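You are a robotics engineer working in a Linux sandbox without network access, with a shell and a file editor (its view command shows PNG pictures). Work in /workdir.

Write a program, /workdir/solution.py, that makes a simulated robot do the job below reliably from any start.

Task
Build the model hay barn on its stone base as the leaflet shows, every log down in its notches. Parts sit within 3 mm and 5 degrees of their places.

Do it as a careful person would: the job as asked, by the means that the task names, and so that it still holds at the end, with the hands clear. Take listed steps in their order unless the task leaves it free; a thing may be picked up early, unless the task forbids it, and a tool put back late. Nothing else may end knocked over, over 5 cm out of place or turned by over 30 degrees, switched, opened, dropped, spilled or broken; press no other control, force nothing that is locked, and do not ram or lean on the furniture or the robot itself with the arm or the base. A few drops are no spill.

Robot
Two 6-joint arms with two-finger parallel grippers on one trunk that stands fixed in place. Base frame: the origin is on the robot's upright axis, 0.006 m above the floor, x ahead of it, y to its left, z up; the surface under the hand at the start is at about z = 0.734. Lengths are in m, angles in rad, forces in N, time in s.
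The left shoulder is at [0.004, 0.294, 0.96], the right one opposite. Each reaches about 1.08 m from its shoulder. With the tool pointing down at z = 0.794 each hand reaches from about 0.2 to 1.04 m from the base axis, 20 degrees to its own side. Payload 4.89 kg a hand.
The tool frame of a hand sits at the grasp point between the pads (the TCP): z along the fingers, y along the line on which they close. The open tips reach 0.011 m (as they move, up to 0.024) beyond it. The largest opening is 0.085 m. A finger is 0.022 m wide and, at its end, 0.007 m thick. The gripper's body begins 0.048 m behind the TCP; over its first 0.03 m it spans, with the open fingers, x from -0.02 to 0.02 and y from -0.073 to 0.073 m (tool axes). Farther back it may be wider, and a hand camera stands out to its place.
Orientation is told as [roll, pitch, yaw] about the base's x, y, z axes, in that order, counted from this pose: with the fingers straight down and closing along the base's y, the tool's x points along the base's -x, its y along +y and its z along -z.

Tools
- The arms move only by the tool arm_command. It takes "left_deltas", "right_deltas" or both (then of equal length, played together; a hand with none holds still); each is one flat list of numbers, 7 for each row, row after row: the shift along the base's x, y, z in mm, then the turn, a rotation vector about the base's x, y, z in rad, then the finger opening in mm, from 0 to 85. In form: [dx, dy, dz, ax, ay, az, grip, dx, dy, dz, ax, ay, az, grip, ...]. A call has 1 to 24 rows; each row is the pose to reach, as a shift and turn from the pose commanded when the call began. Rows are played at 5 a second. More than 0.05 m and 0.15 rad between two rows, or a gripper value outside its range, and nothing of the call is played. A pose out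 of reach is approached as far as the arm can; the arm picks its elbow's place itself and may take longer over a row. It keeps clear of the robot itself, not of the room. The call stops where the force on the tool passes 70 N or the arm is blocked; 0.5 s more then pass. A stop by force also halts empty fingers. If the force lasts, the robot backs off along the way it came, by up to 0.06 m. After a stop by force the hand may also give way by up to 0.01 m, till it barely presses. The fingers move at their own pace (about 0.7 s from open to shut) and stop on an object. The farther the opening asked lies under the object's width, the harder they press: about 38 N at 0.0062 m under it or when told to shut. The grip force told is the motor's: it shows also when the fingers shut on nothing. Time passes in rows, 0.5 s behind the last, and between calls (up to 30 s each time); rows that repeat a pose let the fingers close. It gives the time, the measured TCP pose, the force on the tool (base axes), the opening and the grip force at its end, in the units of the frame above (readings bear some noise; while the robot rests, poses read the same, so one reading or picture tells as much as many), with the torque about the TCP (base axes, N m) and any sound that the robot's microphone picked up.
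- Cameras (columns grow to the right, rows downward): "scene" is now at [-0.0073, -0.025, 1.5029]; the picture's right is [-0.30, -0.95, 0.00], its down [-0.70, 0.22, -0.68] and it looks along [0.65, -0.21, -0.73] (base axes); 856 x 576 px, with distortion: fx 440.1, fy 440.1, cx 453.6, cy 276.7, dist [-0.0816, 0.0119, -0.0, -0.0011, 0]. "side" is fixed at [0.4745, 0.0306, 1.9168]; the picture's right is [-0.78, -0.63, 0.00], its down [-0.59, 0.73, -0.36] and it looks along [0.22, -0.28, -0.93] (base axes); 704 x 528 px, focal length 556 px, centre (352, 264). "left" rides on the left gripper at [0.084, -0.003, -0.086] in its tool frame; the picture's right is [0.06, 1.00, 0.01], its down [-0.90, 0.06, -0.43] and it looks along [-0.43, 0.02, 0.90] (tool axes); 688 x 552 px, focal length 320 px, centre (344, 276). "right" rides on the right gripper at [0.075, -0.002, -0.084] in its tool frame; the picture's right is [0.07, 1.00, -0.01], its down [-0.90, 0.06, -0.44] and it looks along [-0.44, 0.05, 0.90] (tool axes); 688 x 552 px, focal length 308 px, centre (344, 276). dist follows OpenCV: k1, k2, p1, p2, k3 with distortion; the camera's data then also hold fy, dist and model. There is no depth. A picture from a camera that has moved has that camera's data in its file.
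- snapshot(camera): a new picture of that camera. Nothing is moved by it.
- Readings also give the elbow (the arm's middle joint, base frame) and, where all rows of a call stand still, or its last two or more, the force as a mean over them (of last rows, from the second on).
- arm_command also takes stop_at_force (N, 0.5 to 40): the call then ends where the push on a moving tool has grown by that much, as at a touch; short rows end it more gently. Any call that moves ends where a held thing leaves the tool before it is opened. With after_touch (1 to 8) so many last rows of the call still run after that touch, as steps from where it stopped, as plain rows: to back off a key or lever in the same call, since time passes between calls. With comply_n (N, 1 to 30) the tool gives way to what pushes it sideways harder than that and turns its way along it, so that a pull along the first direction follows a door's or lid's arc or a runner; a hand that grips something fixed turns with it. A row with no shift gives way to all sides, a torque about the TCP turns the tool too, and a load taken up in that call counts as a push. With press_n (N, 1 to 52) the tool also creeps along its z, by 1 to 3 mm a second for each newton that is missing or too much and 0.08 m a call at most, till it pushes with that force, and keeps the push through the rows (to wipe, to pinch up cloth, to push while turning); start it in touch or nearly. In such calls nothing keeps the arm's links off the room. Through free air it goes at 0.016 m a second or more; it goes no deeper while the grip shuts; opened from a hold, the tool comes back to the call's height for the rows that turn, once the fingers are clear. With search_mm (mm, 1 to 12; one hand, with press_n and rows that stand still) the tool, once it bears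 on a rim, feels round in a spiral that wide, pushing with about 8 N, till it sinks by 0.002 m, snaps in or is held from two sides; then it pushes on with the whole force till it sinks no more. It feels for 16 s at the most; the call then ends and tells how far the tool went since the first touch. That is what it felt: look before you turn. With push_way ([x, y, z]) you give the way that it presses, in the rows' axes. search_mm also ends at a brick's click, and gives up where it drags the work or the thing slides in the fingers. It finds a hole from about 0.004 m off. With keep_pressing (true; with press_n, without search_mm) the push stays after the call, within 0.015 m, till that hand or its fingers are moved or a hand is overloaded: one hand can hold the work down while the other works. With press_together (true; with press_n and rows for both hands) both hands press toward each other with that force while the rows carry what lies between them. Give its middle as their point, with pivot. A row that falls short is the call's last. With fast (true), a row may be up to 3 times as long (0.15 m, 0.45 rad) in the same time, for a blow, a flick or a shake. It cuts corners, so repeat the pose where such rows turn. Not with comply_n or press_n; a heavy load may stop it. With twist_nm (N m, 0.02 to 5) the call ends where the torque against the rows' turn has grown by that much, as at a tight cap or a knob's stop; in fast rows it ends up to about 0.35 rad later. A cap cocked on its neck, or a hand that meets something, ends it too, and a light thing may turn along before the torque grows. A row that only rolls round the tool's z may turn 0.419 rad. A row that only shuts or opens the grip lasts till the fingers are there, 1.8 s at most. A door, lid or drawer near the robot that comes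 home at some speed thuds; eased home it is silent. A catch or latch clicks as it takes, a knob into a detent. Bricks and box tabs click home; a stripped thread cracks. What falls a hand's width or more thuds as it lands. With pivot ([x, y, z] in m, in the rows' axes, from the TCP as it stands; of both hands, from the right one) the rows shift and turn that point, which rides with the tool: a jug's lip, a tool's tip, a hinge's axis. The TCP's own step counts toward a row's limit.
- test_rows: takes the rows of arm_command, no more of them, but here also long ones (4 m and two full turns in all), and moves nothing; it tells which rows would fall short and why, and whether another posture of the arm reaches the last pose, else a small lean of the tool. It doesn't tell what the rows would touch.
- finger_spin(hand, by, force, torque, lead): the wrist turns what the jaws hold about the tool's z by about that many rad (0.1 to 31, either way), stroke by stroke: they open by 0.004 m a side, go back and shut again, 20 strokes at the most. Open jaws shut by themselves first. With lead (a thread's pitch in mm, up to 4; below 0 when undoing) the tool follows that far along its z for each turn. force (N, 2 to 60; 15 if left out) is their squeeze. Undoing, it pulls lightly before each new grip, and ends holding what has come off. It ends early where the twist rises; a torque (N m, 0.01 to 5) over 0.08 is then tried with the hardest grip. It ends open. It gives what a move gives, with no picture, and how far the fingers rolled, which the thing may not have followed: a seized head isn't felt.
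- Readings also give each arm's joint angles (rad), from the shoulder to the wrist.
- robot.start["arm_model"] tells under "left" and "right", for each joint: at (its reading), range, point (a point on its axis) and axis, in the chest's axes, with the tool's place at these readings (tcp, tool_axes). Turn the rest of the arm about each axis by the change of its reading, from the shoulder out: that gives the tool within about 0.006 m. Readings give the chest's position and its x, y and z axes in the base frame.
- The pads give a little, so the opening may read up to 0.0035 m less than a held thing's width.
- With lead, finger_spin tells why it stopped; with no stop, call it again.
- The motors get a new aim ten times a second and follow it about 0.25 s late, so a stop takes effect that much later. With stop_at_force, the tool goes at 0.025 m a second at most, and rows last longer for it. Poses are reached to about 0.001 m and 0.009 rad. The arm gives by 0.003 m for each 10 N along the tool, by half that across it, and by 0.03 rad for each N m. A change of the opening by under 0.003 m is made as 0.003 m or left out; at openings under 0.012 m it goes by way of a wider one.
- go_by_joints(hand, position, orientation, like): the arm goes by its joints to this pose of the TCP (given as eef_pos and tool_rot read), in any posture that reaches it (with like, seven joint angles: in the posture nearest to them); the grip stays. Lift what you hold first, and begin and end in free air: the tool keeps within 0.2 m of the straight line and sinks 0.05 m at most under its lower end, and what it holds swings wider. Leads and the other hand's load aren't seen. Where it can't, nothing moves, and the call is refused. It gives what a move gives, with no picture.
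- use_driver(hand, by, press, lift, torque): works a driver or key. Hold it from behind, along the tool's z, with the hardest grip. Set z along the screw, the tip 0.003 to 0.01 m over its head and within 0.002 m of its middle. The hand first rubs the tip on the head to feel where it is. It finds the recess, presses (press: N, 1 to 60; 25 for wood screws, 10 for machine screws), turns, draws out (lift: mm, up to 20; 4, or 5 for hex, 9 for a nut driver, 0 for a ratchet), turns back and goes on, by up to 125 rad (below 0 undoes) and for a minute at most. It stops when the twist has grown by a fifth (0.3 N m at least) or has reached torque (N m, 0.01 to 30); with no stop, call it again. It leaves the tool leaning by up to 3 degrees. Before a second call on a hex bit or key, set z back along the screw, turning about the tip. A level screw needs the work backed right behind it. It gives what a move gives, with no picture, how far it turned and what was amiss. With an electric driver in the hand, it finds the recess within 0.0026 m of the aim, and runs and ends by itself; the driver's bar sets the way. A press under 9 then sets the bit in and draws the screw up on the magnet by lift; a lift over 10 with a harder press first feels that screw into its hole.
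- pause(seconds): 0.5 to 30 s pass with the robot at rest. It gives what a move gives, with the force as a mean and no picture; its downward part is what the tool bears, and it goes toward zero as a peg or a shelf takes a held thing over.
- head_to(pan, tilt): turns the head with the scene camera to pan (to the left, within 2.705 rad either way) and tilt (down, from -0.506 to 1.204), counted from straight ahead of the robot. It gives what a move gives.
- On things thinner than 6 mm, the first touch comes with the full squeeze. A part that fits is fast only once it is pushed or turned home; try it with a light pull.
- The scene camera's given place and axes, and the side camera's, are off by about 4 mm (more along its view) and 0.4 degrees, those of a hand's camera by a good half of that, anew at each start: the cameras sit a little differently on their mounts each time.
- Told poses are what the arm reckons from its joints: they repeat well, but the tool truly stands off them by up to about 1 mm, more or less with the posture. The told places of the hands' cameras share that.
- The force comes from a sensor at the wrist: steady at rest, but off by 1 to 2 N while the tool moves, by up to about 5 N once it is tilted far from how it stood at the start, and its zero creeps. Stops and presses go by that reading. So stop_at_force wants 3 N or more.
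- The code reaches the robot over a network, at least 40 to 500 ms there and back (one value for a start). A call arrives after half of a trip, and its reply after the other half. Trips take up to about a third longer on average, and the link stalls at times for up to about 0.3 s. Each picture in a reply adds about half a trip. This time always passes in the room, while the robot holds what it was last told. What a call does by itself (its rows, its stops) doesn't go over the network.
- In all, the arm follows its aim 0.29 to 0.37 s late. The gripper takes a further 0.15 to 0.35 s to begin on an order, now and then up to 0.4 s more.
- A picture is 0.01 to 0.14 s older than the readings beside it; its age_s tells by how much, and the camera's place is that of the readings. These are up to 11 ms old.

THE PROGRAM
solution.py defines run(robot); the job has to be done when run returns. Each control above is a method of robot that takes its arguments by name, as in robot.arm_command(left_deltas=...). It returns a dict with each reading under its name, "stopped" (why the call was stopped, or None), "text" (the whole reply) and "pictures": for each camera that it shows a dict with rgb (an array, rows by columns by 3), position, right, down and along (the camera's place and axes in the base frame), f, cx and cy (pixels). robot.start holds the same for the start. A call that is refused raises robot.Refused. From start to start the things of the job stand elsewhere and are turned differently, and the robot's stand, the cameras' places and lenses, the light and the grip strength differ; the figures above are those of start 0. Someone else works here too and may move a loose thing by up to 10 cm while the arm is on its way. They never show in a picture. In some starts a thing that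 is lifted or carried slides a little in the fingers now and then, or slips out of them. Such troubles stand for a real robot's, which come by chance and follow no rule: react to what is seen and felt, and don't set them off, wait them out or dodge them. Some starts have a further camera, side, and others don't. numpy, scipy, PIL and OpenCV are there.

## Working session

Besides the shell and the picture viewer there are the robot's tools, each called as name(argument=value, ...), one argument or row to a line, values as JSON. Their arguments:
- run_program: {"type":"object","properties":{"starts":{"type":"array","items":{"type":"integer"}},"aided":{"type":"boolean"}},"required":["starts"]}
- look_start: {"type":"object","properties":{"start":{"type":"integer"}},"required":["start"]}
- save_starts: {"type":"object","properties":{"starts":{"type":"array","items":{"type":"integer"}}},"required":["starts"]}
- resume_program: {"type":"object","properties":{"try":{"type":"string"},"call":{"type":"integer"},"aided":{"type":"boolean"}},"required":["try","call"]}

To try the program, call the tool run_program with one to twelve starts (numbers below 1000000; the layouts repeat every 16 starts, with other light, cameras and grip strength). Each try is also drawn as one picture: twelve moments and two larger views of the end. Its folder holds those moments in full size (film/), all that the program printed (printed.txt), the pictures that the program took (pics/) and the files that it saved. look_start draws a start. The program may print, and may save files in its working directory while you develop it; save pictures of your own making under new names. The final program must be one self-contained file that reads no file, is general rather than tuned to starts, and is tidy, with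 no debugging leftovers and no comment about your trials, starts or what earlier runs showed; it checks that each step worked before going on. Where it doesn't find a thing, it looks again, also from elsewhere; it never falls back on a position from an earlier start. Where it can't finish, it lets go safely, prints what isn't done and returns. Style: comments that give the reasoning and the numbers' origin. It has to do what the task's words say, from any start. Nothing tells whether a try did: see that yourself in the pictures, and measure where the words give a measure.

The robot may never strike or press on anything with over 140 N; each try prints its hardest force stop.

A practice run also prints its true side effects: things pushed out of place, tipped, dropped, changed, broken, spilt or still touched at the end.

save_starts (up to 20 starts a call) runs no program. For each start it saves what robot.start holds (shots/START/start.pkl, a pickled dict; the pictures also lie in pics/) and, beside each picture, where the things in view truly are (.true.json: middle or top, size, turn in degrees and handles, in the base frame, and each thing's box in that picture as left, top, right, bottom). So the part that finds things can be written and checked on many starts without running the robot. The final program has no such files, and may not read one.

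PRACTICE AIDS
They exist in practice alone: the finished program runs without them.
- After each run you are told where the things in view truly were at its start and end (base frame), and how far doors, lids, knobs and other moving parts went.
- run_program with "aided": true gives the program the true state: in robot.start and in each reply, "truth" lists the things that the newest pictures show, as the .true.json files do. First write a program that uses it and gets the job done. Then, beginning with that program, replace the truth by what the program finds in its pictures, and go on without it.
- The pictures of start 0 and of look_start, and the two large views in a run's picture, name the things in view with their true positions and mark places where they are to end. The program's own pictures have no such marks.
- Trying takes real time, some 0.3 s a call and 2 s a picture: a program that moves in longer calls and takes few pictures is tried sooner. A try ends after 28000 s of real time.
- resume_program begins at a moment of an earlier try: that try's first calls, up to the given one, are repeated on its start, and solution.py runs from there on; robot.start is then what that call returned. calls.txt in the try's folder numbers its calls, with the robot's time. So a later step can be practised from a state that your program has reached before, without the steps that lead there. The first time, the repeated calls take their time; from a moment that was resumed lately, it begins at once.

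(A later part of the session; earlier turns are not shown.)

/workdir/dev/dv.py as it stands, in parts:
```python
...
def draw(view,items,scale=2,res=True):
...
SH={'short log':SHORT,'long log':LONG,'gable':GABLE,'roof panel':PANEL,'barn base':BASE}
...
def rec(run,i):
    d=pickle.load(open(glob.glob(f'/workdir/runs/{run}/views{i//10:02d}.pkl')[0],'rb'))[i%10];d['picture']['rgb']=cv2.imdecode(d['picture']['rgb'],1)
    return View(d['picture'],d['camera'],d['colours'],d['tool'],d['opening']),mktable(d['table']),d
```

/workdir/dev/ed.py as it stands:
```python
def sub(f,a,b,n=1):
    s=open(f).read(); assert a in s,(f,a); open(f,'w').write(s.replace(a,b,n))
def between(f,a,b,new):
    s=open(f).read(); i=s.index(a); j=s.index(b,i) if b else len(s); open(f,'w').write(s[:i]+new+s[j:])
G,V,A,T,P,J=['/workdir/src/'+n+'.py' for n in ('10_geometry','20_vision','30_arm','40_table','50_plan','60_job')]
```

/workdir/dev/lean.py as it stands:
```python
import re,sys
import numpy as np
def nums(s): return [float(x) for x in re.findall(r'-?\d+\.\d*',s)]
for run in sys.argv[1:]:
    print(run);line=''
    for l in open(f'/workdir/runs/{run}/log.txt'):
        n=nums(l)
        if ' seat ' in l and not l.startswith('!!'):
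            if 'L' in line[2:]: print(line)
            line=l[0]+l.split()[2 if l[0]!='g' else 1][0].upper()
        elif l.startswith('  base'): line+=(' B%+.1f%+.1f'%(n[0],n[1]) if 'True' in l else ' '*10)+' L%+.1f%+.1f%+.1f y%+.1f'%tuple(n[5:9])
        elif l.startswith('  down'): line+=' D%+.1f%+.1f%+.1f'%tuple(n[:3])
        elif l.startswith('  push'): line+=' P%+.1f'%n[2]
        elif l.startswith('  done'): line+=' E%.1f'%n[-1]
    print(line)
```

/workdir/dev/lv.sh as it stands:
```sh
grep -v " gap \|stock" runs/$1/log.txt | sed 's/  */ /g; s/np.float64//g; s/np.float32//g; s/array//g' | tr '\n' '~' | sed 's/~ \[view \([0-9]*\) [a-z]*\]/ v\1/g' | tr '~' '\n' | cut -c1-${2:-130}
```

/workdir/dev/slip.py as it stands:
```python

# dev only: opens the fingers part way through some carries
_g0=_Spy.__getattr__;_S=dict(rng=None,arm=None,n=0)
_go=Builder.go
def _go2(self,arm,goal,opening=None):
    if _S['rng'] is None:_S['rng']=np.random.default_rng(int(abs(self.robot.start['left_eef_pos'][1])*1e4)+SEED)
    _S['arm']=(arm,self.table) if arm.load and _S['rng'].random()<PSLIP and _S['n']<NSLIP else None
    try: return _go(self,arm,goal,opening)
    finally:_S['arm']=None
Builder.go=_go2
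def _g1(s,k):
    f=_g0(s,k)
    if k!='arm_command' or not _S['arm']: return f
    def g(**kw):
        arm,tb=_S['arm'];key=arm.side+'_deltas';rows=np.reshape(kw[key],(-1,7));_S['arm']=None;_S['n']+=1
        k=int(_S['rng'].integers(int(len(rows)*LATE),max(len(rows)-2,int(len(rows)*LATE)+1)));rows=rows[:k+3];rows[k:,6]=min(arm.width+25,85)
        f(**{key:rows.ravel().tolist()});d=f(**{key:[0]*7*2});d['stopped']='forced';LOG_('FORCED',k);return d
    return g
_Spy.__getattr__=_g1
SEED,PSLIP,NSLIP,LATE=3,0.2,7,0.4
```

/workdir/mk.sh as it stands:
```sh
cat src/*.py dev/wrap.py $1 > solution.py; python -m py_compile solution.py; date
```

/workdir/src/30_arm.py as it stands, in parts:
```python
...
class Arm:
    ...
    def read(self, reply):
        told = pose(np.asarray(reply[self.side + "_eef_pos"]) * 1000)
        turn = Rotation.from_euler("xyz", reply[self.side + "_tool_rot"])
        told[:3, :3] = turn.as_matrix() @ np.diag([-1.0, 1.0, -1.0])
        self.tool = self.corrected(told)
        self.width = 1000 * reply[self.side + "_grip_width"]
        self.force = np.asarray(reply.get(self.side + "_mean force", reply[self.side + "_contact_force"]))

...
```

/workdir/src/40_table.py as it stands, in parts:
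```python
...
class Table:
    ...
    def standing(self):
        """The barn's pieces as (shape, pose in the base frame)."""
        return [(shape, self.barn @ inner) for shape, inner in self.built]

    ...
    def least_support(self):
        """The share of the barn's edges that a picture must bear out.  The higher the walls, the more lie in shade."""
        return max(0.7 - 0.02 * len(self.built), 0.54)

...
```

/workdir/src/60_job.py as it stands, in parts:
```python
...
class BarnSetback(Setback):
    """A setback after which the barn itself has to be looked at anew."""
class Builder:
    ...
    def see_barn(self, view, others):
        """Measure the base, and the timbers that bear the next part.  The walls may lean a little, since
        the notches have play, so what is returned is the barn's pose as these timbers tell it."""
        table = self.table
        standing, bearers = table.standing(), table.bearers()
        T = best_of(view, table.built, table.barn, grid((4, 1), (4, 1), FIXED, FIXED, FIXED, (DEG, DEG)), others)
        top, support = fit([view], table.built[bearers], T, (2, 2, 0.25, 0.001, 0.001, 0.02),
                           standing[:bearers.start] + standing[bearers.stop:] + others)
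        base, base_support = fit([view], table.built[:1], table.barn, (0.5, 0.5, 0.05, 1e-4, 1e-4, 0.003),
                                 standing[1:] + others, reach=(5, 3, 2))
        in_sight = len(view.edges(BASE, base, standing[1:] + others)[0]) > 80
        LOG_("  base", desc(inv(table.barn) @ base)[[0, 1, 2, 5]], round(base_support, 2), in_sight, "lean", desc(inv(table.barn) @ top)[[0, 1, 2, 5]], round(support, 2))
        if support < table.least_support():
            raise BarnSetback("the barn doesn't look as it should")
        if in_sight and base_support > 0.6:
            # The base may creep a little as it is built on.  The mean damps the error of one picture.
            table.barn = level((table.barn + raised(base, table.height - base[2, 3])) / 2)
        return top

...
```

```bash
cd /workdir && cat > dev/t41.py <<'E'
exec(open('/workdir/dev/dv.py').read())
ims=[]
for a in sys.argv[1:]:
    run,i=a.split(':');v,tb,d=rec(run,int(i))
    load=[(SH[d['load'][0]],v.tool@d['load'][1])] if d['load'] else []
    ims.append(draw(v,tb.standing()+load,1.4))
cv2.imwrite('v/a.png',np.hstack(ims))
E
OMP_NUM_THREADS=1 python dev/t41.py 026_start412:47 026_start412:46
```

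```text
(no output)
```

View /workdir/v/a.png

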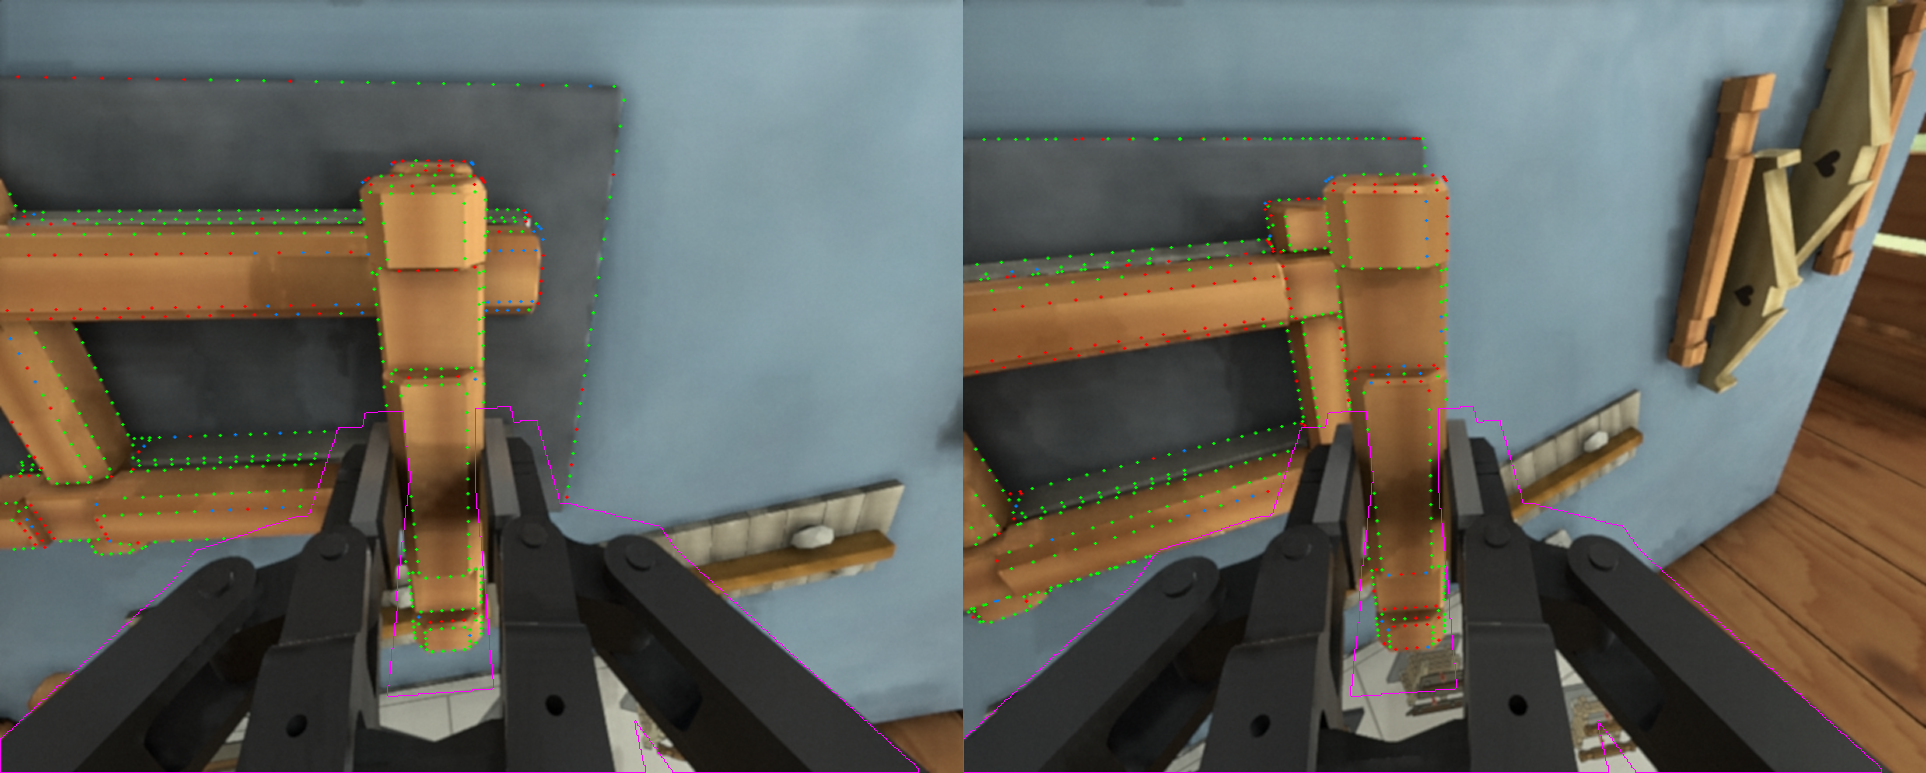

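```bash
cd /workdir && cat > /tmp/e7.py <<'E'
exec(open('/workdir/dev/ed.py').read())
sub(J,'''        if support < table.least_support():
            raise BarnSetback("the barn doesn't''','''        # From this near, each timber's own play is more than a pixel, so together they may fit badly.
        if support < 0.4 or in_sight and max(support, base_support) < table.least_support():
            raise BarnSetback("the barn doesn't''')
E
python /tmp/e7.py; python dev/lean.py 026_start40{7,8,9} 026_start41{0,1,2,4,5} | grep "^r\|start" | sed 's/.* L/L/' | paste - - - ; sh dev/lv.sh 026_start409 150 | grep -B6 -A7 "mm off"
```

```text
026_start407	L+0.5+0.4-0.2 y-0.1 E1.2	L+0.2+0.7+0.3 y-0.2 E0.4
026_start408	L-0.3-0.1+0.8 y-0.2 E0.9	L-0.5-0.4+0.3 y-0.7 E1.6
026_start409	L-0.3+0.4+0.5 y+0.0 E0.6	L+0.1-0.0+0.3 y+0.2 E0.9
026_start410	L+0.2-0.2+0.2 y+0.3 E0.5	L+0.0-0.2+0.7 y+0.5 E1.0
026_start411	L-0.1+0.1-0.0 y-0.2 E0.6	L+0.1+0.2+0.9 y-0.1 E1.0
026_start412	L-0.2-0.1+0.3 y-0.1 E1.3	L+0.5+0.0+0.6 y-0.3 E0.7
026_start414	L+0.3+0.5+0.3 y-0.0 E0.7	L-0.1-0.1+0.6 y+0.1 E0.6
026_start415	L-0.2+0.1+0.5 y-0.7 E1.4	L+0.4+0.1+0.4 y-0.5 E1.4
 down [ 0.3 -0.6 3.7 -0.1 0. -0.3] [-0.6 0.2 0.5] v109
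 held [-0. 0. 0. 0. 0. -0.] 0.93 22.0
 push [ 0.3 -0.4 0.5 -0.2 0. -0.3] [-1.3 0.6 5.6]
 shift [-0.2 -0.9 -0. ] [0.2 0.7 0.2] [-2.1 0.3 6.7] v110
 base [ 0.1 -0.1 -0. 0. ] 0.87 True lean [1. 1.1 0.1 1. ] 0.93
 done [ 0.5 1.1 0.5 -0.1 0.3 0.9] 0.94 2.3
!! the long log is 2.3 mm off its place v111
base [ 640. -211.4 737.7 -0.2 0.2 75.5] 0.78 v112 v113 v114 v115 v116
studied [ 640.4 -212.1 738.5] 6 12 []
long log left (0, 0, 0, 0) [ 597. -200.] seat 675.0 v117
 pick True True [ 0.1 -0. 0.6 0.5 -0.6 0. ] [0.82, 0.7, 0.91, 0.75]
 gripped 738.8 22.0 [-0. 1. 0.1] v118
 held [ 0.2 0. -1.6 0.1 -0.1 0.1] 0.91 22.0 v119
 held [-0. 0. 0. 0.1 0. 0. ] 0.91 22.0
```

```bash
cd /workdir && sed "s/if arm.load and _S\['rng'\].random()<PSLIP/if arm.load and len(self.table.built)>=12+1.2*_S['n'] and norm((goal-self.table.barn)[:2,3])<110 and _S['rng'].random()<PSLIP/; s/^SEED,PSLIP,NSLIP,LATE=.*/SEED,PSLIP,NSLIP,LATE=5,0.6,5,0.55/" dev/slip.py > dev/slip2.py && sh mk.sh dev/slip2.py
```

```text
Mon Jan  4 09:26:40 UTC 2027
```

run_program(
  starts=[413,416,417,418,419,420,421,422],
)

```text
start 413: the program ran to its end; ended at 880 s after 454 calls; force stops 0; side effects: none; picture: runs/027_start413/film.png
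truly, at the start (base frame, m): barn base middle [0.656, -0.274, 0.763], turned -5.0 degrees; short log middle [0.843, -0.522, 0.758], turned 50.0 degrees; short log middle [0.724, 0.074, 0.758], turned 3.0 degrees; long log middle [0.648, -0.629, 0.758], turned 8.0 degrees; long log middle [0.661, -0.502, 0.758], turned -18.0 degrees; short log middle [0.65, -0.565, 0.758], turned 2.0 degrees; short log middle [0.559, -0.736, 0.758], turned -132.0 degrees; long log middle [0.589, -0.407, 0.758], turned -16.0 degrees; long log middle [0.829, -0.749, 0.758], turned 148.0 degrees; short log middle [0.937, -0.7, 0.758], turned -86.0 degrees; short log middle [0.712, -0.855, 0.758], turned 3.0 degrees; long log middle [0.709, -0.007, 0.758], turned -10.0 degrees; long log middle [0.714, -0.05, 0.758], turned -11.0 degrees; long log middle [0.745, -0.138, 0.758], turned -11.0 degrees; gable middle [0.747, 0.144, 0.769], turned -12.0 degrees; roof panel middle [0.969, 0.021, 0.757], turned -41.0 degrees
truly, at the end (base frame, m): barn base middle [0.656, -0.274, 0.763], turned -5.0 degrees; short log middle [0.721, -0.28, 0.78], turned 85.0 degrees; short log middle [0.59, -0.268, 0.802], turned -95.0 degrees; long log middle [0.651, -0.318, 0.836], turned -6.0 degrees; long log middle [0.651, -0.318, 0.814], turned -5.0 degrees; short log middle [0.59, -0.268, 0.78], turned 85.0 degrees; short log middle [0.721, -0.28, 0.802], turned 85.0 degrees; long log middle [0.652, -0.318, 0.791], turned -5.0 degrees; long log middle [0.655, -0.274, 0.881], turned 175.0 degrees; short log middle [0.59, -0.268, 0.825], turned 84.0 degrees; short log middle [0.721, -0.281, 0.825], turned 84.0 degrees; long log middle [0.659, -0.23, 0.836], turned -5.0 degrees; long log middle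 [0.659, -0.23, 0.814], turned -6.0 degrees; long log middle [0.659, -0.23, 0.791], turned -5.0 degrees; gable middle [0.59, -0.268, 0.859], turned -95.0 degrees; roof panel middle [0.649, -0.327, 0.875], turned -5.0 degrees
the fingers didn't get hold of the short log
a long log slipped out
the long log doesn't lie as it did
the long log doesn't lie as it did
the long log doesn't lie as it did
the long log needs another grasp
the long log doesn't lie as it did
the long log doesn't lie as it did
a long log slipped out
a roof panel slipped out
The barn is built.

start 416: the program ran to its end; ended at 919 s after 421 calls; force stops 0; side effects: none; picture: runs/027_start416/film.png
truly, at the start (base frame, m): barn base middle [0.599, -0.148, 0.75], turned 135.0 degrees; short log middle [0.741, 0.115, 0.745], turned -176.0 degrees; short log middle [0.782, -0.477, 0.745], turned -26.0 degrees; long log middle [0.674, -0.698, 0.745], turned 171.0 degrees; long log middle [0.68, -0.646, 0.745], turned 180.0 degrees; short log middle [0.849, -0.611, 0.745], turned -2.0 degrees; short log middle [0.651, -0.579, 0.745], turned 3.0 degrees; long log middle [0.679, -0.514, 0.745], turned 165.0 degrees; long log middle [0.984, -0.568, 0.745], turned -67.0 degrees; short log middle [0.911, -0.711, 0.745], turned 147.0 degrees; short log middle [0.67, -0.33, 0.745], turned -165.0 degrees; long log middle [0.737, 0.063, 0.745], turned -7.0 degrees; long log middle [0.719, 0.004, 0.745], turned 1.0 degrees; long log middle [0.783, -0.257, 0.745], turned -87.0 degrees; gable middle [0.652, 0.162, 0.756], turned -173.0 degrees; roof panel middle [0.907, 0.07, 0.744], turned -84.0 degrees
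truly, at the end (base frame, m): barn base middle [0.599, -0.148, 0.75], turned 135.0 degrees; short log middle [0.552, -0.102, 0.767], turned -135.0 degrees; short log middle [0.646, -0.194, 0.789], turned 45.0 degrees; long log middle [0.629, -0.117, 0.823], turned 135.0 degrees; long log middle [0.567, -0.179, 0.823], turned 135.0 degrees; short log middle [0.646, -0.194, 0.812], turned 45.0 degrees; short log middle [0.552, -0.101, 0.789], turned 45.0 degrees; long log middle [0.568, -0.179, 0.801], turned 135.0 degrees; long log middle [0.598, -0.148, 0.868], turned -45.0 degrees; short log middle [0.551, -0.102, 0.812], turned -135.0 degrees; short log middle [0.646, -0.194, 0.767], turned -135.0 degrees; long log middle [0.568, -0.179, 0.778], turned -45.0 degrees; long log middle [0.63, -0.117, 0.778], turned -45.0 degrees; long log middle [0.63, -0.117, 0.801], turned -45.0 degrees; gable middle [0.551, -0.101, 0.846], turned -135.0 degrees; roof panel middle [0.56, -0.186, 0.862], turned -45.0 degrees
a long log slipped out
a gable slipped out
a long log slipped out
a roof panel slipped out
a roof panel slipped out
the roof panel doesn't lie as it did
The barn is built.

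start 417: the program ran to its end; ended at 1167 s after 513 calls; force stops 0; side effects: none; picture: runs/027_start417/film.png
truly, at the start (base frame, m): barn base middle [0.745, -0.024, 0.754], turned -88.0 degrees; short log middle [1.091, -0.401, 0.749], turned -32.0 degrees; short log middle [0.707, -0.503, 0.749], turned 13.0 degrees; long log middle [0.806, -0.308, 0.749], turned 8.0 degrees; long log middle [0.746, 0.166, 0.749], turned 9.0 degrees; short log middle [0.764, -0.187, 0.749], turned 171.0 degrees; short log middle [0.725, -0.253, 0.749], turned 177.0 degrees; long log middle [0.749, 0.243, 0.749], turned 5.0 degrees; long log middle [0.481, 0.287, 0.749], turned 4.0 degrees; short log middle [1.025, -0.28, 0.749], turned -152.0 degrees; short log middle [0.577, 0.079, 0.749], turned -116.0 degrees; long log middle [0.959, -0.461, 0.749], turned -59.0 degrees; long log middle [0.75, -0.418, 0.749], turned 179.0 degrees; long log middle [0.567, -0.407, 0.749], turned 41.0 degrees; gable middle [0.689, 0.452, 0.76], turned 162.0 degrees; roof panel middle [0.962, 0.356, 0.748], turned -30.0 degrees
truly, at the end (base frame, m): barn base middle [0.745, -0.024, 0.754], turned -88.0 degrees; short log middle [0.743, 0.042, 0.815], turned 1.0 degrees; short log middle [0.743, 0.042, 0.793], turned 2.0 degrees; long log middle [0.789, -0.022, 0.781], turned 92.0 degrees; long log middle [0.701, -0.025, 0.781], turned -88.0 degrees; short log middle [0.747, -0.09, 0.77], turned -178.0 degrees; short log middle [0.747, -0.09, 0.793], turned -178.0 degrees; long log middle [0.745, -0.024, 0.872], turned -89.0 degrees; long log middle [0.701, -0.025, 0.804], turned -88.0 degrees; short log middle [0.747, -0.09, 0.815], turned -179.0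 degrees; short log middle [0.743, 0.042, 0.77], turned -178.0 degrees; long log middle [0.789, -0.023, 0.827], turned 91.0 degrees; long log middle [0.789, -0.023, 0.804], turned -88.0 degrees; long log middle [0.701, -0.025, 0.827], turned 91.0 degrees; gable middle [0.746, -0.09, 0.849], turned 1.0 degrees; roof panel middle [0.691, -0.025, 0.865], turned -89.0 degrees
a long log slipped out
a short log slipped out
a long log slipped out
a gable slipped out
a long log slipped out
a roof panel slipped out
a roof panel slipped out
The barn is built.

start 418: the program ran to its end; ended at 1170 s after 622 calls; force stops 0; side effects: none; picture: runs/027_start418/film.png
truly, at the start (base frame, m): barn base middle [0.658, -0.166, 0.754], turned -2.0 degrees; short log middle [0.792, -0.573, 0.749], turned -32.0 degrees; short log middle [0.592, -0.366, 0.749], turned 18.0 degrees; long log middle [0.547, -0.479, 0.749], turned 165.0 degrees; long log middle [0.658, 0.109, 0.749], turned -176.0 degrees; short log middle [0.846, -0.666, 0.749], turned 178.0 degrees; short log middle [0.956, -0.53, 0.749], turned 13.0 degrees; long log middle [0.817, -0.434, 0.749], turned -152.0 degrees; long log middle [0.671, 0.158, 0.749], turned -171.0 degrees; short log middle [0.642, -0.667, 0.749], turned 83.0 degrees; short log middle [0.629, -0.558, 0.749], turned -20.0 degrees; long log middle [0.53, -0.611, 0.749], turned -72.0 degrees; long log middle [0.667, 0.051, 0.749], turned 10.0 degrees; long log middle [0.782, -0.018, 0.749], turned 4.0 degrees; gable middle [0.82, 0.216, 0.76], turned -90.0 degrees; roof panel middle [0.991, 0.185, 0.748], turned 161.0 degrees
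truly, at the end (base frame, m): barn base middle [0.658, -0.166, 0.754], turned -2.0 degrees; short log middle [0.722, -0.17, 0.793], turned 88.0 degrees; short log middle [0.591, -0.165, 0.77], turned 88.0 degrees; long log middle [0.654, -0.211, 0.827], turned 178.0 degrees; long log middle [0.658, -0.123, 0.804], turned 178.0 degrees; short log middle [0.59, -0.164, 0.815], turned 88.0 degrees; short log middle [0.722, -0.169, 0.815], turned 88.0 degrees; long log middle [0.654, -0.211, 0.804], turned 178.0 degrees; long log middle [0.658, -0.122, 0.827], turned 178.0 degrees; short log middle [0.591, -0.165, 0.793], turned -92.0 degrees; short log middle [0.723, -0.169, 0.77], turned 88.0 degrees; long log middle [0.648, -0.19, 0.887], turned -22.0 degrees; long log middle [0.655, -0.211, 0.781], turned -2.0 degrees; long log middle [0.659, -0.123, 0.781], turned -2.0 degrees; gable middle [0.714, -0.203, 0.873], turned -105.0 degrees; roof panel middle [0.671, -0.099, 0.86], turned 177.0 degrees
a short log slipped out
a long log slipped out
a gable slipped out
the fingers didn't get hold of the long log
a long log slipped out
a roof panel slipped out
a roof panel slipped out
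a roof panel slipped out
Not on the barn: 1 x long log, 2 x roof panel

start 419: the program ran to its end; ended at 1028 s after 464 calls; force stops 0; side effects: none; picture: runs/027_start419/film.png
truly, at the start (base frame, m): barn base middle [0.696, -0.103, 0.748], turned -82.0 degrees; short log middle [0.963, -0.359, 0.743], turned 154.0 degrees; short log middle [0.642, -0.361, 0.743], turned 10.0 degrees; long log middle [0.701, -0.449, 0.743], turned 155.0 degrees; long log middle [0.729, 0.109, 0.743], turned 1.0 degrees; short log middle [0.694, 0.063, 0.743], turned 5.0 degrees; short log middle [0.605, -0.625, 0.743], turned -64.0 degrees; long log middle [0.563, -0.5, 0.743], turned 174.0 degrees; long log middle [0.676, 0.151, 0.743], turned -173.0 degrees; short log middle [0.706, 0.209, 0.743], turned 172.0 degrees; short log middle [0.699, -0.292, 0.743], turned 12.0 degrees; long log middle [0.752, -0.593, 0.743], turned -135.0 degrees; long log middle [0.969, -0.534, 0.743], turned 88.0 degrees; long log middle [0.873, -0.483, 0.743], turned 93.0 degrees; gable middle [0.668, 0.282, 0.754], turned 17.0 degrees; roof panel middle [0.889, 0.135, 0.742], turned -95.0 degrees
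truly, at the end (base frame, m): barn base middle [0.696, -0.103, 0.748], turned -82.0 degrees; short log middle [0.706, -0.168, 0.81], turned -172.0 degrees; short log middle [0.706, -0.168, 0.787], turned 8.0 degrees; long log middle [0.652, -0.109, 0.799], turned -82.0 degrees; long log middle [0.739, -0.096, 0.776], turned -82.0 degrees; short log middle [0.686, -0.037, 0.765], turned 8.0 degrees; short log middle [0.686, -0.037, 0.81], turned 8.0 degrees; long log middle [0.74, -0.096, 0.799], turned -82.0 degrees; long log middle [0.652, -0.109, 0.776], turned 98.0 degrees; short log middle [0.687, -0.037, 0.787], turned -172.0 degrees; short log middle [0.705, -0.168, 0.765], turned 8.0 degrees; long log middle [0.695, -0.102, 0.866], turned -82.0 degrees; long log middle [0.739, -0.096, 0.821], turned -81.0 degrees; gable middle [0.706, -0.168, 0.844], turned -171.0 degrees; roof panel middle [0.642, -0.11, 0.86], turned -81.0 degrees; gable middle [0.685, -0.037, 0.844], turned -171.0 degrees
the short log doesn't lie as it did
a gable slipped out
a gable slipped out
a roof panel slipped out
a roof panel slipped out
a roof panel slipped out
a roof panel slipped out
The barn is built.

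start 420: the program ran to its end; ended at 870 s after 435 calls; force stops 0; side effects: none; picture: runs/027_start420/film.png
truly, at the start (base frame, m): barn base middle [0.699, -0.224, 0.749], turned 12.0 degrees; short log middle [0.539, -0.451, 0.744], turned 72.0 degrees; short log middle [0.746, -0.761, 0.744], turned -20.0 degrees; long log middle [0.758, -0.493, 0.744], turned 0.0 degrees; long log middle [0.738, 0.006, 0.744], turned 7.0 degrees; short log middle [0.883, -0.611, 0.744], turned 8.0 degrees; short log middle [0.904, -0.547, 0.744], turned 10.0 degrees; long log middle [0.892, -0.408, 0.744], turned -17.0 degrees; long log middle [0.655, -0.637, 0.744], turned 11.0 degrees; short log middle [1.014, -0.697, 0.744], turned 105.0 degrees; short log middle [0.708, -0.56, 0.744], turned 8.0 degrees; long log middle [0.764, 0.059, 0.744], turned 0.0 degrees; long log middle [0.772, 0.103, 0.744], turned -4.0 degrees; long log middle [0.82, -0.042, 0.744], turned 4.0 degrees; gable middle [0.797, 0.213, 0.755], turned -8.0 degrees; roof panel middle [1.012, 0.096, 0.743], turned -26.0 degrees
truly, at the end (base frame, m): barn base middle [0.699, -0.224, 0.749], turned 12.0 degrees; short log middle [0.635, -0.238, 0.766], turned 102.0 degrees; short log middle [0.635, -0.238, 0.811], turned -78.0 degrees; long log middle [0.709, -0.267, 0.8], turned 12.0 degrees; long log middle [0.69, -0.181, 0.8], turned 12.0 degrees; short log middle [0.635, -0.238, 0.788], turned -78.0 degrees; short log middle [0.764, -0.211, 0.788], turned -78.0 degrees; long log middle [0.709, -0.267, 0.777], turned 12.0 degrees; long log middle [0.709, -0.267, 0.822], turned 12.0 degrees; short log middle [0.764, -0.21, 0.811], turned 102.0 degrees;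 short log middle [0.764, -0.211, 0.766], turned -78.0 degrees; long log middle [0.69, -0.181, 0.822], turned 12.0 degrees; long log middle [0.699, -0.225, 0.867], turned -168.0 degrees; long log middle [0.69, -0.181, 0.777], turned 12.0 degrees; gable middle [0.635, -0.238, 0.845], turned -78.0 degrees; roof panel middle [0.688, -0.172, 0.861], turned 12.0 degrees
a long log slipped out
a long log slipped out
a gable slipped out
a long log slipped out
a roof panel slipped out
The barn is built.

start 421: the program ran to its end; ended at 1098 s after 522 calls; force stops 0; side effects: none; picture: runs/027_start421/film.png
truly, at the start (base frame, m): barn base middle [0.848, -0.06, 0.753], turned -86.0 degrees; short log middle [0.823, 0.112, 0.748], turned -163.0 degrees; short log middle [0.743, -0.509, 0.748], turned 65.0 degrees; long log middle [0.676, 0.019, 0.748], turned -73.0 degrees; long log middle [0.765, -0.258, 0.748], turned 1.0 degrees; short log middle [1.07, -0.456, 0.748], turned 9.0 degrees; short log middle [0.945, -0.42, 0.748], turned 106.0 degrees; long log middle [0.791, -0.342, 0.748], turned -9.0 degrees; long log middle [0.841, 0.253, 0.748], turned -8.0 degrees; short log middle [0.831, 0.211, 0.748], turned 173.0 degrees; short log middle [0.895, -0.612, 0.748], turned -170.0 degrees; long log middle [0.866, 0.443, 0.748], turned -168.0 degrees; long log middle [0.781, -0.409, 0.748], turned 1.0 degrees; long log middle [1.089, -0.514, 0.748], turned -176.0 degrees; gable middle [0.848, 0.31, 0.759], turned -4.0 degrees; roof panel middle [1.09, 0.338, 0.747], turned -122.0 degrees
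truly, at the end (base frame, m): barn base middle [0.848, -0.06, 0.753], turned -86.0 degrees; short log middle [0.844, 0.006, 0.769], turned -176.0 degrees; short log middle [0.85, -0.126, 0.792], turned 3.0 degrees; long log middle [0.803, -0.063, 0.78], turned -87.0 degrees; long log middle [0.891, -0.058, 0.78], turned 93.0 degrees; short log middle [0.843, 0.006, 0.814], turned 3.0 degrees; short log middle [0.851, -0.126, 0.769], turned -177.0 degrees; long log middle [0.802, -0.062, 0.803], turned 93.0 degrees; long log middle [0.803, -0.063, 0.826], turned -87.0 degrees; short log middle [0.843, 0.006, 0.792], turned -177.0 degrees; short log middle [0.85, -0.126, 0.814], turned -177.0 degrees; long log middle [0.891, -0.058, 0.826], turned 93.0 degrees; long log middle [0.89, -0.058, 0.803], turned 93.0 degrees; long log middle [0.847, -0.06, 0.871], turned -86.0 degrees; gable middle [0.843, 0.005, 0.848], turned 3.0 degrees; roof panel middle [0.794, -0.065, 0.864], turned -86.0 degrees
the fingers didn't get hold of the short log
a gable slipped out
a gable slipped out
the left arm didn't get through
a long log slipped out
the long log doesn't lie as it did
The barn is built.

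start 422: the program ran to its end; ended at 938 s after 461 calls; force stops 0; side effects: none; picture: runs/027_start422/film.png
truly, at the start (base frame, m): barn base middle [0.71, -0.114, 0.749], turned -85.0 degrees; short log middle [0.757, 0.055, 0.744], turned 179.0 degrees; short log middle [0.609, -0.572, 0.744], turned 24.0 degrees; long log middle [0.632, -0.404, 0.744], turned -9.0 degrees; long log middle [0.803, -0.654, 0.744], turned -175.0 degrees; short log middle [0.884, -0.538, 0.744], turned -1.0 degrees; short log middle [0.952, -0.382, 0.744], turned -2.0 degrees; long log middle [0.713, -0.281, 0.744], turned -6.0 degrees; long log middle [0.75, 0.205, 0.744], turned -179.0 degrees; short log middle [0.922, -0.474, 0.744], turned -19.0 degrees; short log middle [0.621, -0.444, 0.744], turned -9.0 degrees; long log middle [0.833, 0.144, 0.744], turned -6.0 degrees; long log middle [0.747, 0.099, 0.744], turned -4.0 degrees; long log middle [0.721, -0.329, 0.744], turned 177.0 degrees; gable middle [0.695, 0.28, 0.755], turned 13.0 degrees; roof panel middle [1.037, 0.217, 0.743], turned 91.0 degrees
truly, at the end (base frame, m): barn base middle [0.71, -0.114, 0.749], turned -85.0 degrees; short log middle [0.704, -0.048, 0.766], turned -175.0 degrees; short log middle [0.716, -0.18, 0.811], turned 5.0 degrees; long log middle [0.666, -0.117, 0.822], turned 95.0 degrees; long log middle [0.71, -0.113, 0.867], turned -86.0 degrees; short log middle [0.705, -0.048, 0.788], turned 5.0 degrees; short log middle [0.715, -0.18, 0.766], turned 5.0 degrees; long log middle [0.666, -0.117, 0.777], turned 95.0 degrees; long log middle [0.754, -0.11, 0.822], turned 95.0 degrees; short log middle [0.715, -0.179, 0.788], turned 5.0 degrees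; short log middle [0.705, -0.048, 0.811], turned 4.0 degrees; long log middle [0.754, -0.11, 0.8], turned -85.0 degrees; long log middle [0.754, -0.11, 0.777], turned -85.0 degrees; long log middle [0.666, -0.117, 0.8], turned -85.0 degrees; gable middle [0.704, -0.048, 0.845], turned 5.0 degrees; roof panel middle [0.763, -0.109, 0.861], turned 95.0 degrees
a long log slipped out
a gable slipped out
a gable slipped out
a roof panel slipped out
a roof panel slipped out
The barn is built.
```

```bash
cd /workdir && ls && cat mk.sh && wc -l src/*.py && cat dev/wrap.py && cat dev/lv.sh dev/lg.sh
```

```text
__pycache__
dev
ls_start.py
mk.sh
mont.py
pics
plot_layouts.py
runs
shots
solution.py
src
src_v1
src_v2
src_v3
src_v4
start0
v
cat src/*.py dev/wrap.py $1 > solution.py; python -m py_compile solution.py; date
   310 src/10_geometry.py
   271 src/20_vision.py
   181 src/30_arm.py
   374 src/40_table.py
   335 src/50_plan.py
   527 src/60_job.py
  1998 total


import pickle as _pk, time as _time, traceback as _tb
np.set_printoptions(precision=1,suppress=True,linewidth=170)
def desc(T): return np.r_[T[:3,3],Rotation.from_matrix(T[:3,:3]).as_euler('xyz',degrees=True)]
_log=[];_views=[]
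def LOG_(*a): _log.append(' '.join(str(x) for x in a))
_print=print
def print(*a): LOG_('!!',*a);_print(*[str(x)[:50] for x in a[:2]])
def _state(tb): return dict(top=tb.top.copy(),low=tb.low,high=tb.high,barn=tb.barn.copy(),backdrop=[s.corners for s in tb.backdrop.solids],loose=[(q.shape.name,q.T,q.grain) for q in tb.loose],built=[(s.name,T) for s,T in tb.built])
def _rec(v,tb,colours,opening,load,side):
    p=dict(v.picture);p['rgb']=cv2.imencode('.png',p['rgb'])[1]
    _views.append(dict(picture=p,camera=v.camera,tool=v.tool,colours=colours,opening=opening,side=side,load=load and (load[0].name,load[1]),table=_state(tb) if hasattr(tb,'loose') else None));LOG_(f'      [view {len(_views)-1} {side}]')
_look=Arm.look
def _look2(self,table):
    v=_look(self,table);_rec(v,table,self.colours,self.width,self.load,self.side);return v
Arm.look=_look2
_obs=Table.observe
def _obs2(self,view,*a,**k):
    if view.tool is None:_rec(view,self,self.head_colours,0,None,'head')
    return _obs(self,view,*a,**k)
Table.observe=_obs2
class _Spy:
    def __init__(s,r): s.r=r;s.n=0
    def __getattr__(s,k):
        f=getattr(s.r,k)
        if k in('start','Refused'): return f
        def g(**kw):
            d=f(**kw);s.n+=1;st=d.get('stopped') or ''
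            extra=[l for l in d['text'].split('\n') if not l.startswith(('clock','left_','right_','chest','head pan','taken')) and 'changed by as much' not in l and 'joints allow' not in l and l.strip()]
            if extra: LOG_('    call',s.n,d.get('clock'),d.get('left_grip_width'),d.get('right_grip_width'),' | '.join(extra)[:400])
            return d
        return g
_run=run
def run(robot):
    t=_time.process_time()
    try: _run(_Spy(robot))
    except Exception: LOG_(_tb.format_exc());_print(_tb.format_exc()[-700:])
    LOG_('cpu',_time.process_time()-t)
    open('log.txt','w').write('\n'.join(_log)+'\n')
    for i in range(0,len(_views),10): _pk.dump(_views[i:i+10],open(f'views{i//10:02d}.pkl','wb'))
grep -v " gap \|stock" runs/$1/log.txt | sed 's/  */ /g; s/np.float64//g; s/np.float32//g; s/array//g' | tr '\n' '~' | sed 's/~ \[view \([0-9]*\) [a-z]*\]/ v\1/g' | tr '~' '\n' | cut -c1-${2:-130}
# lg.sh run  -> log without views and gaps
grep -v "\[view\| gap " runs/$1/log.txt | sed 's/  */ /g; s/np.float64//g; s/np.float32//g; s/array//g' | cut -c1-${2:-150}
```

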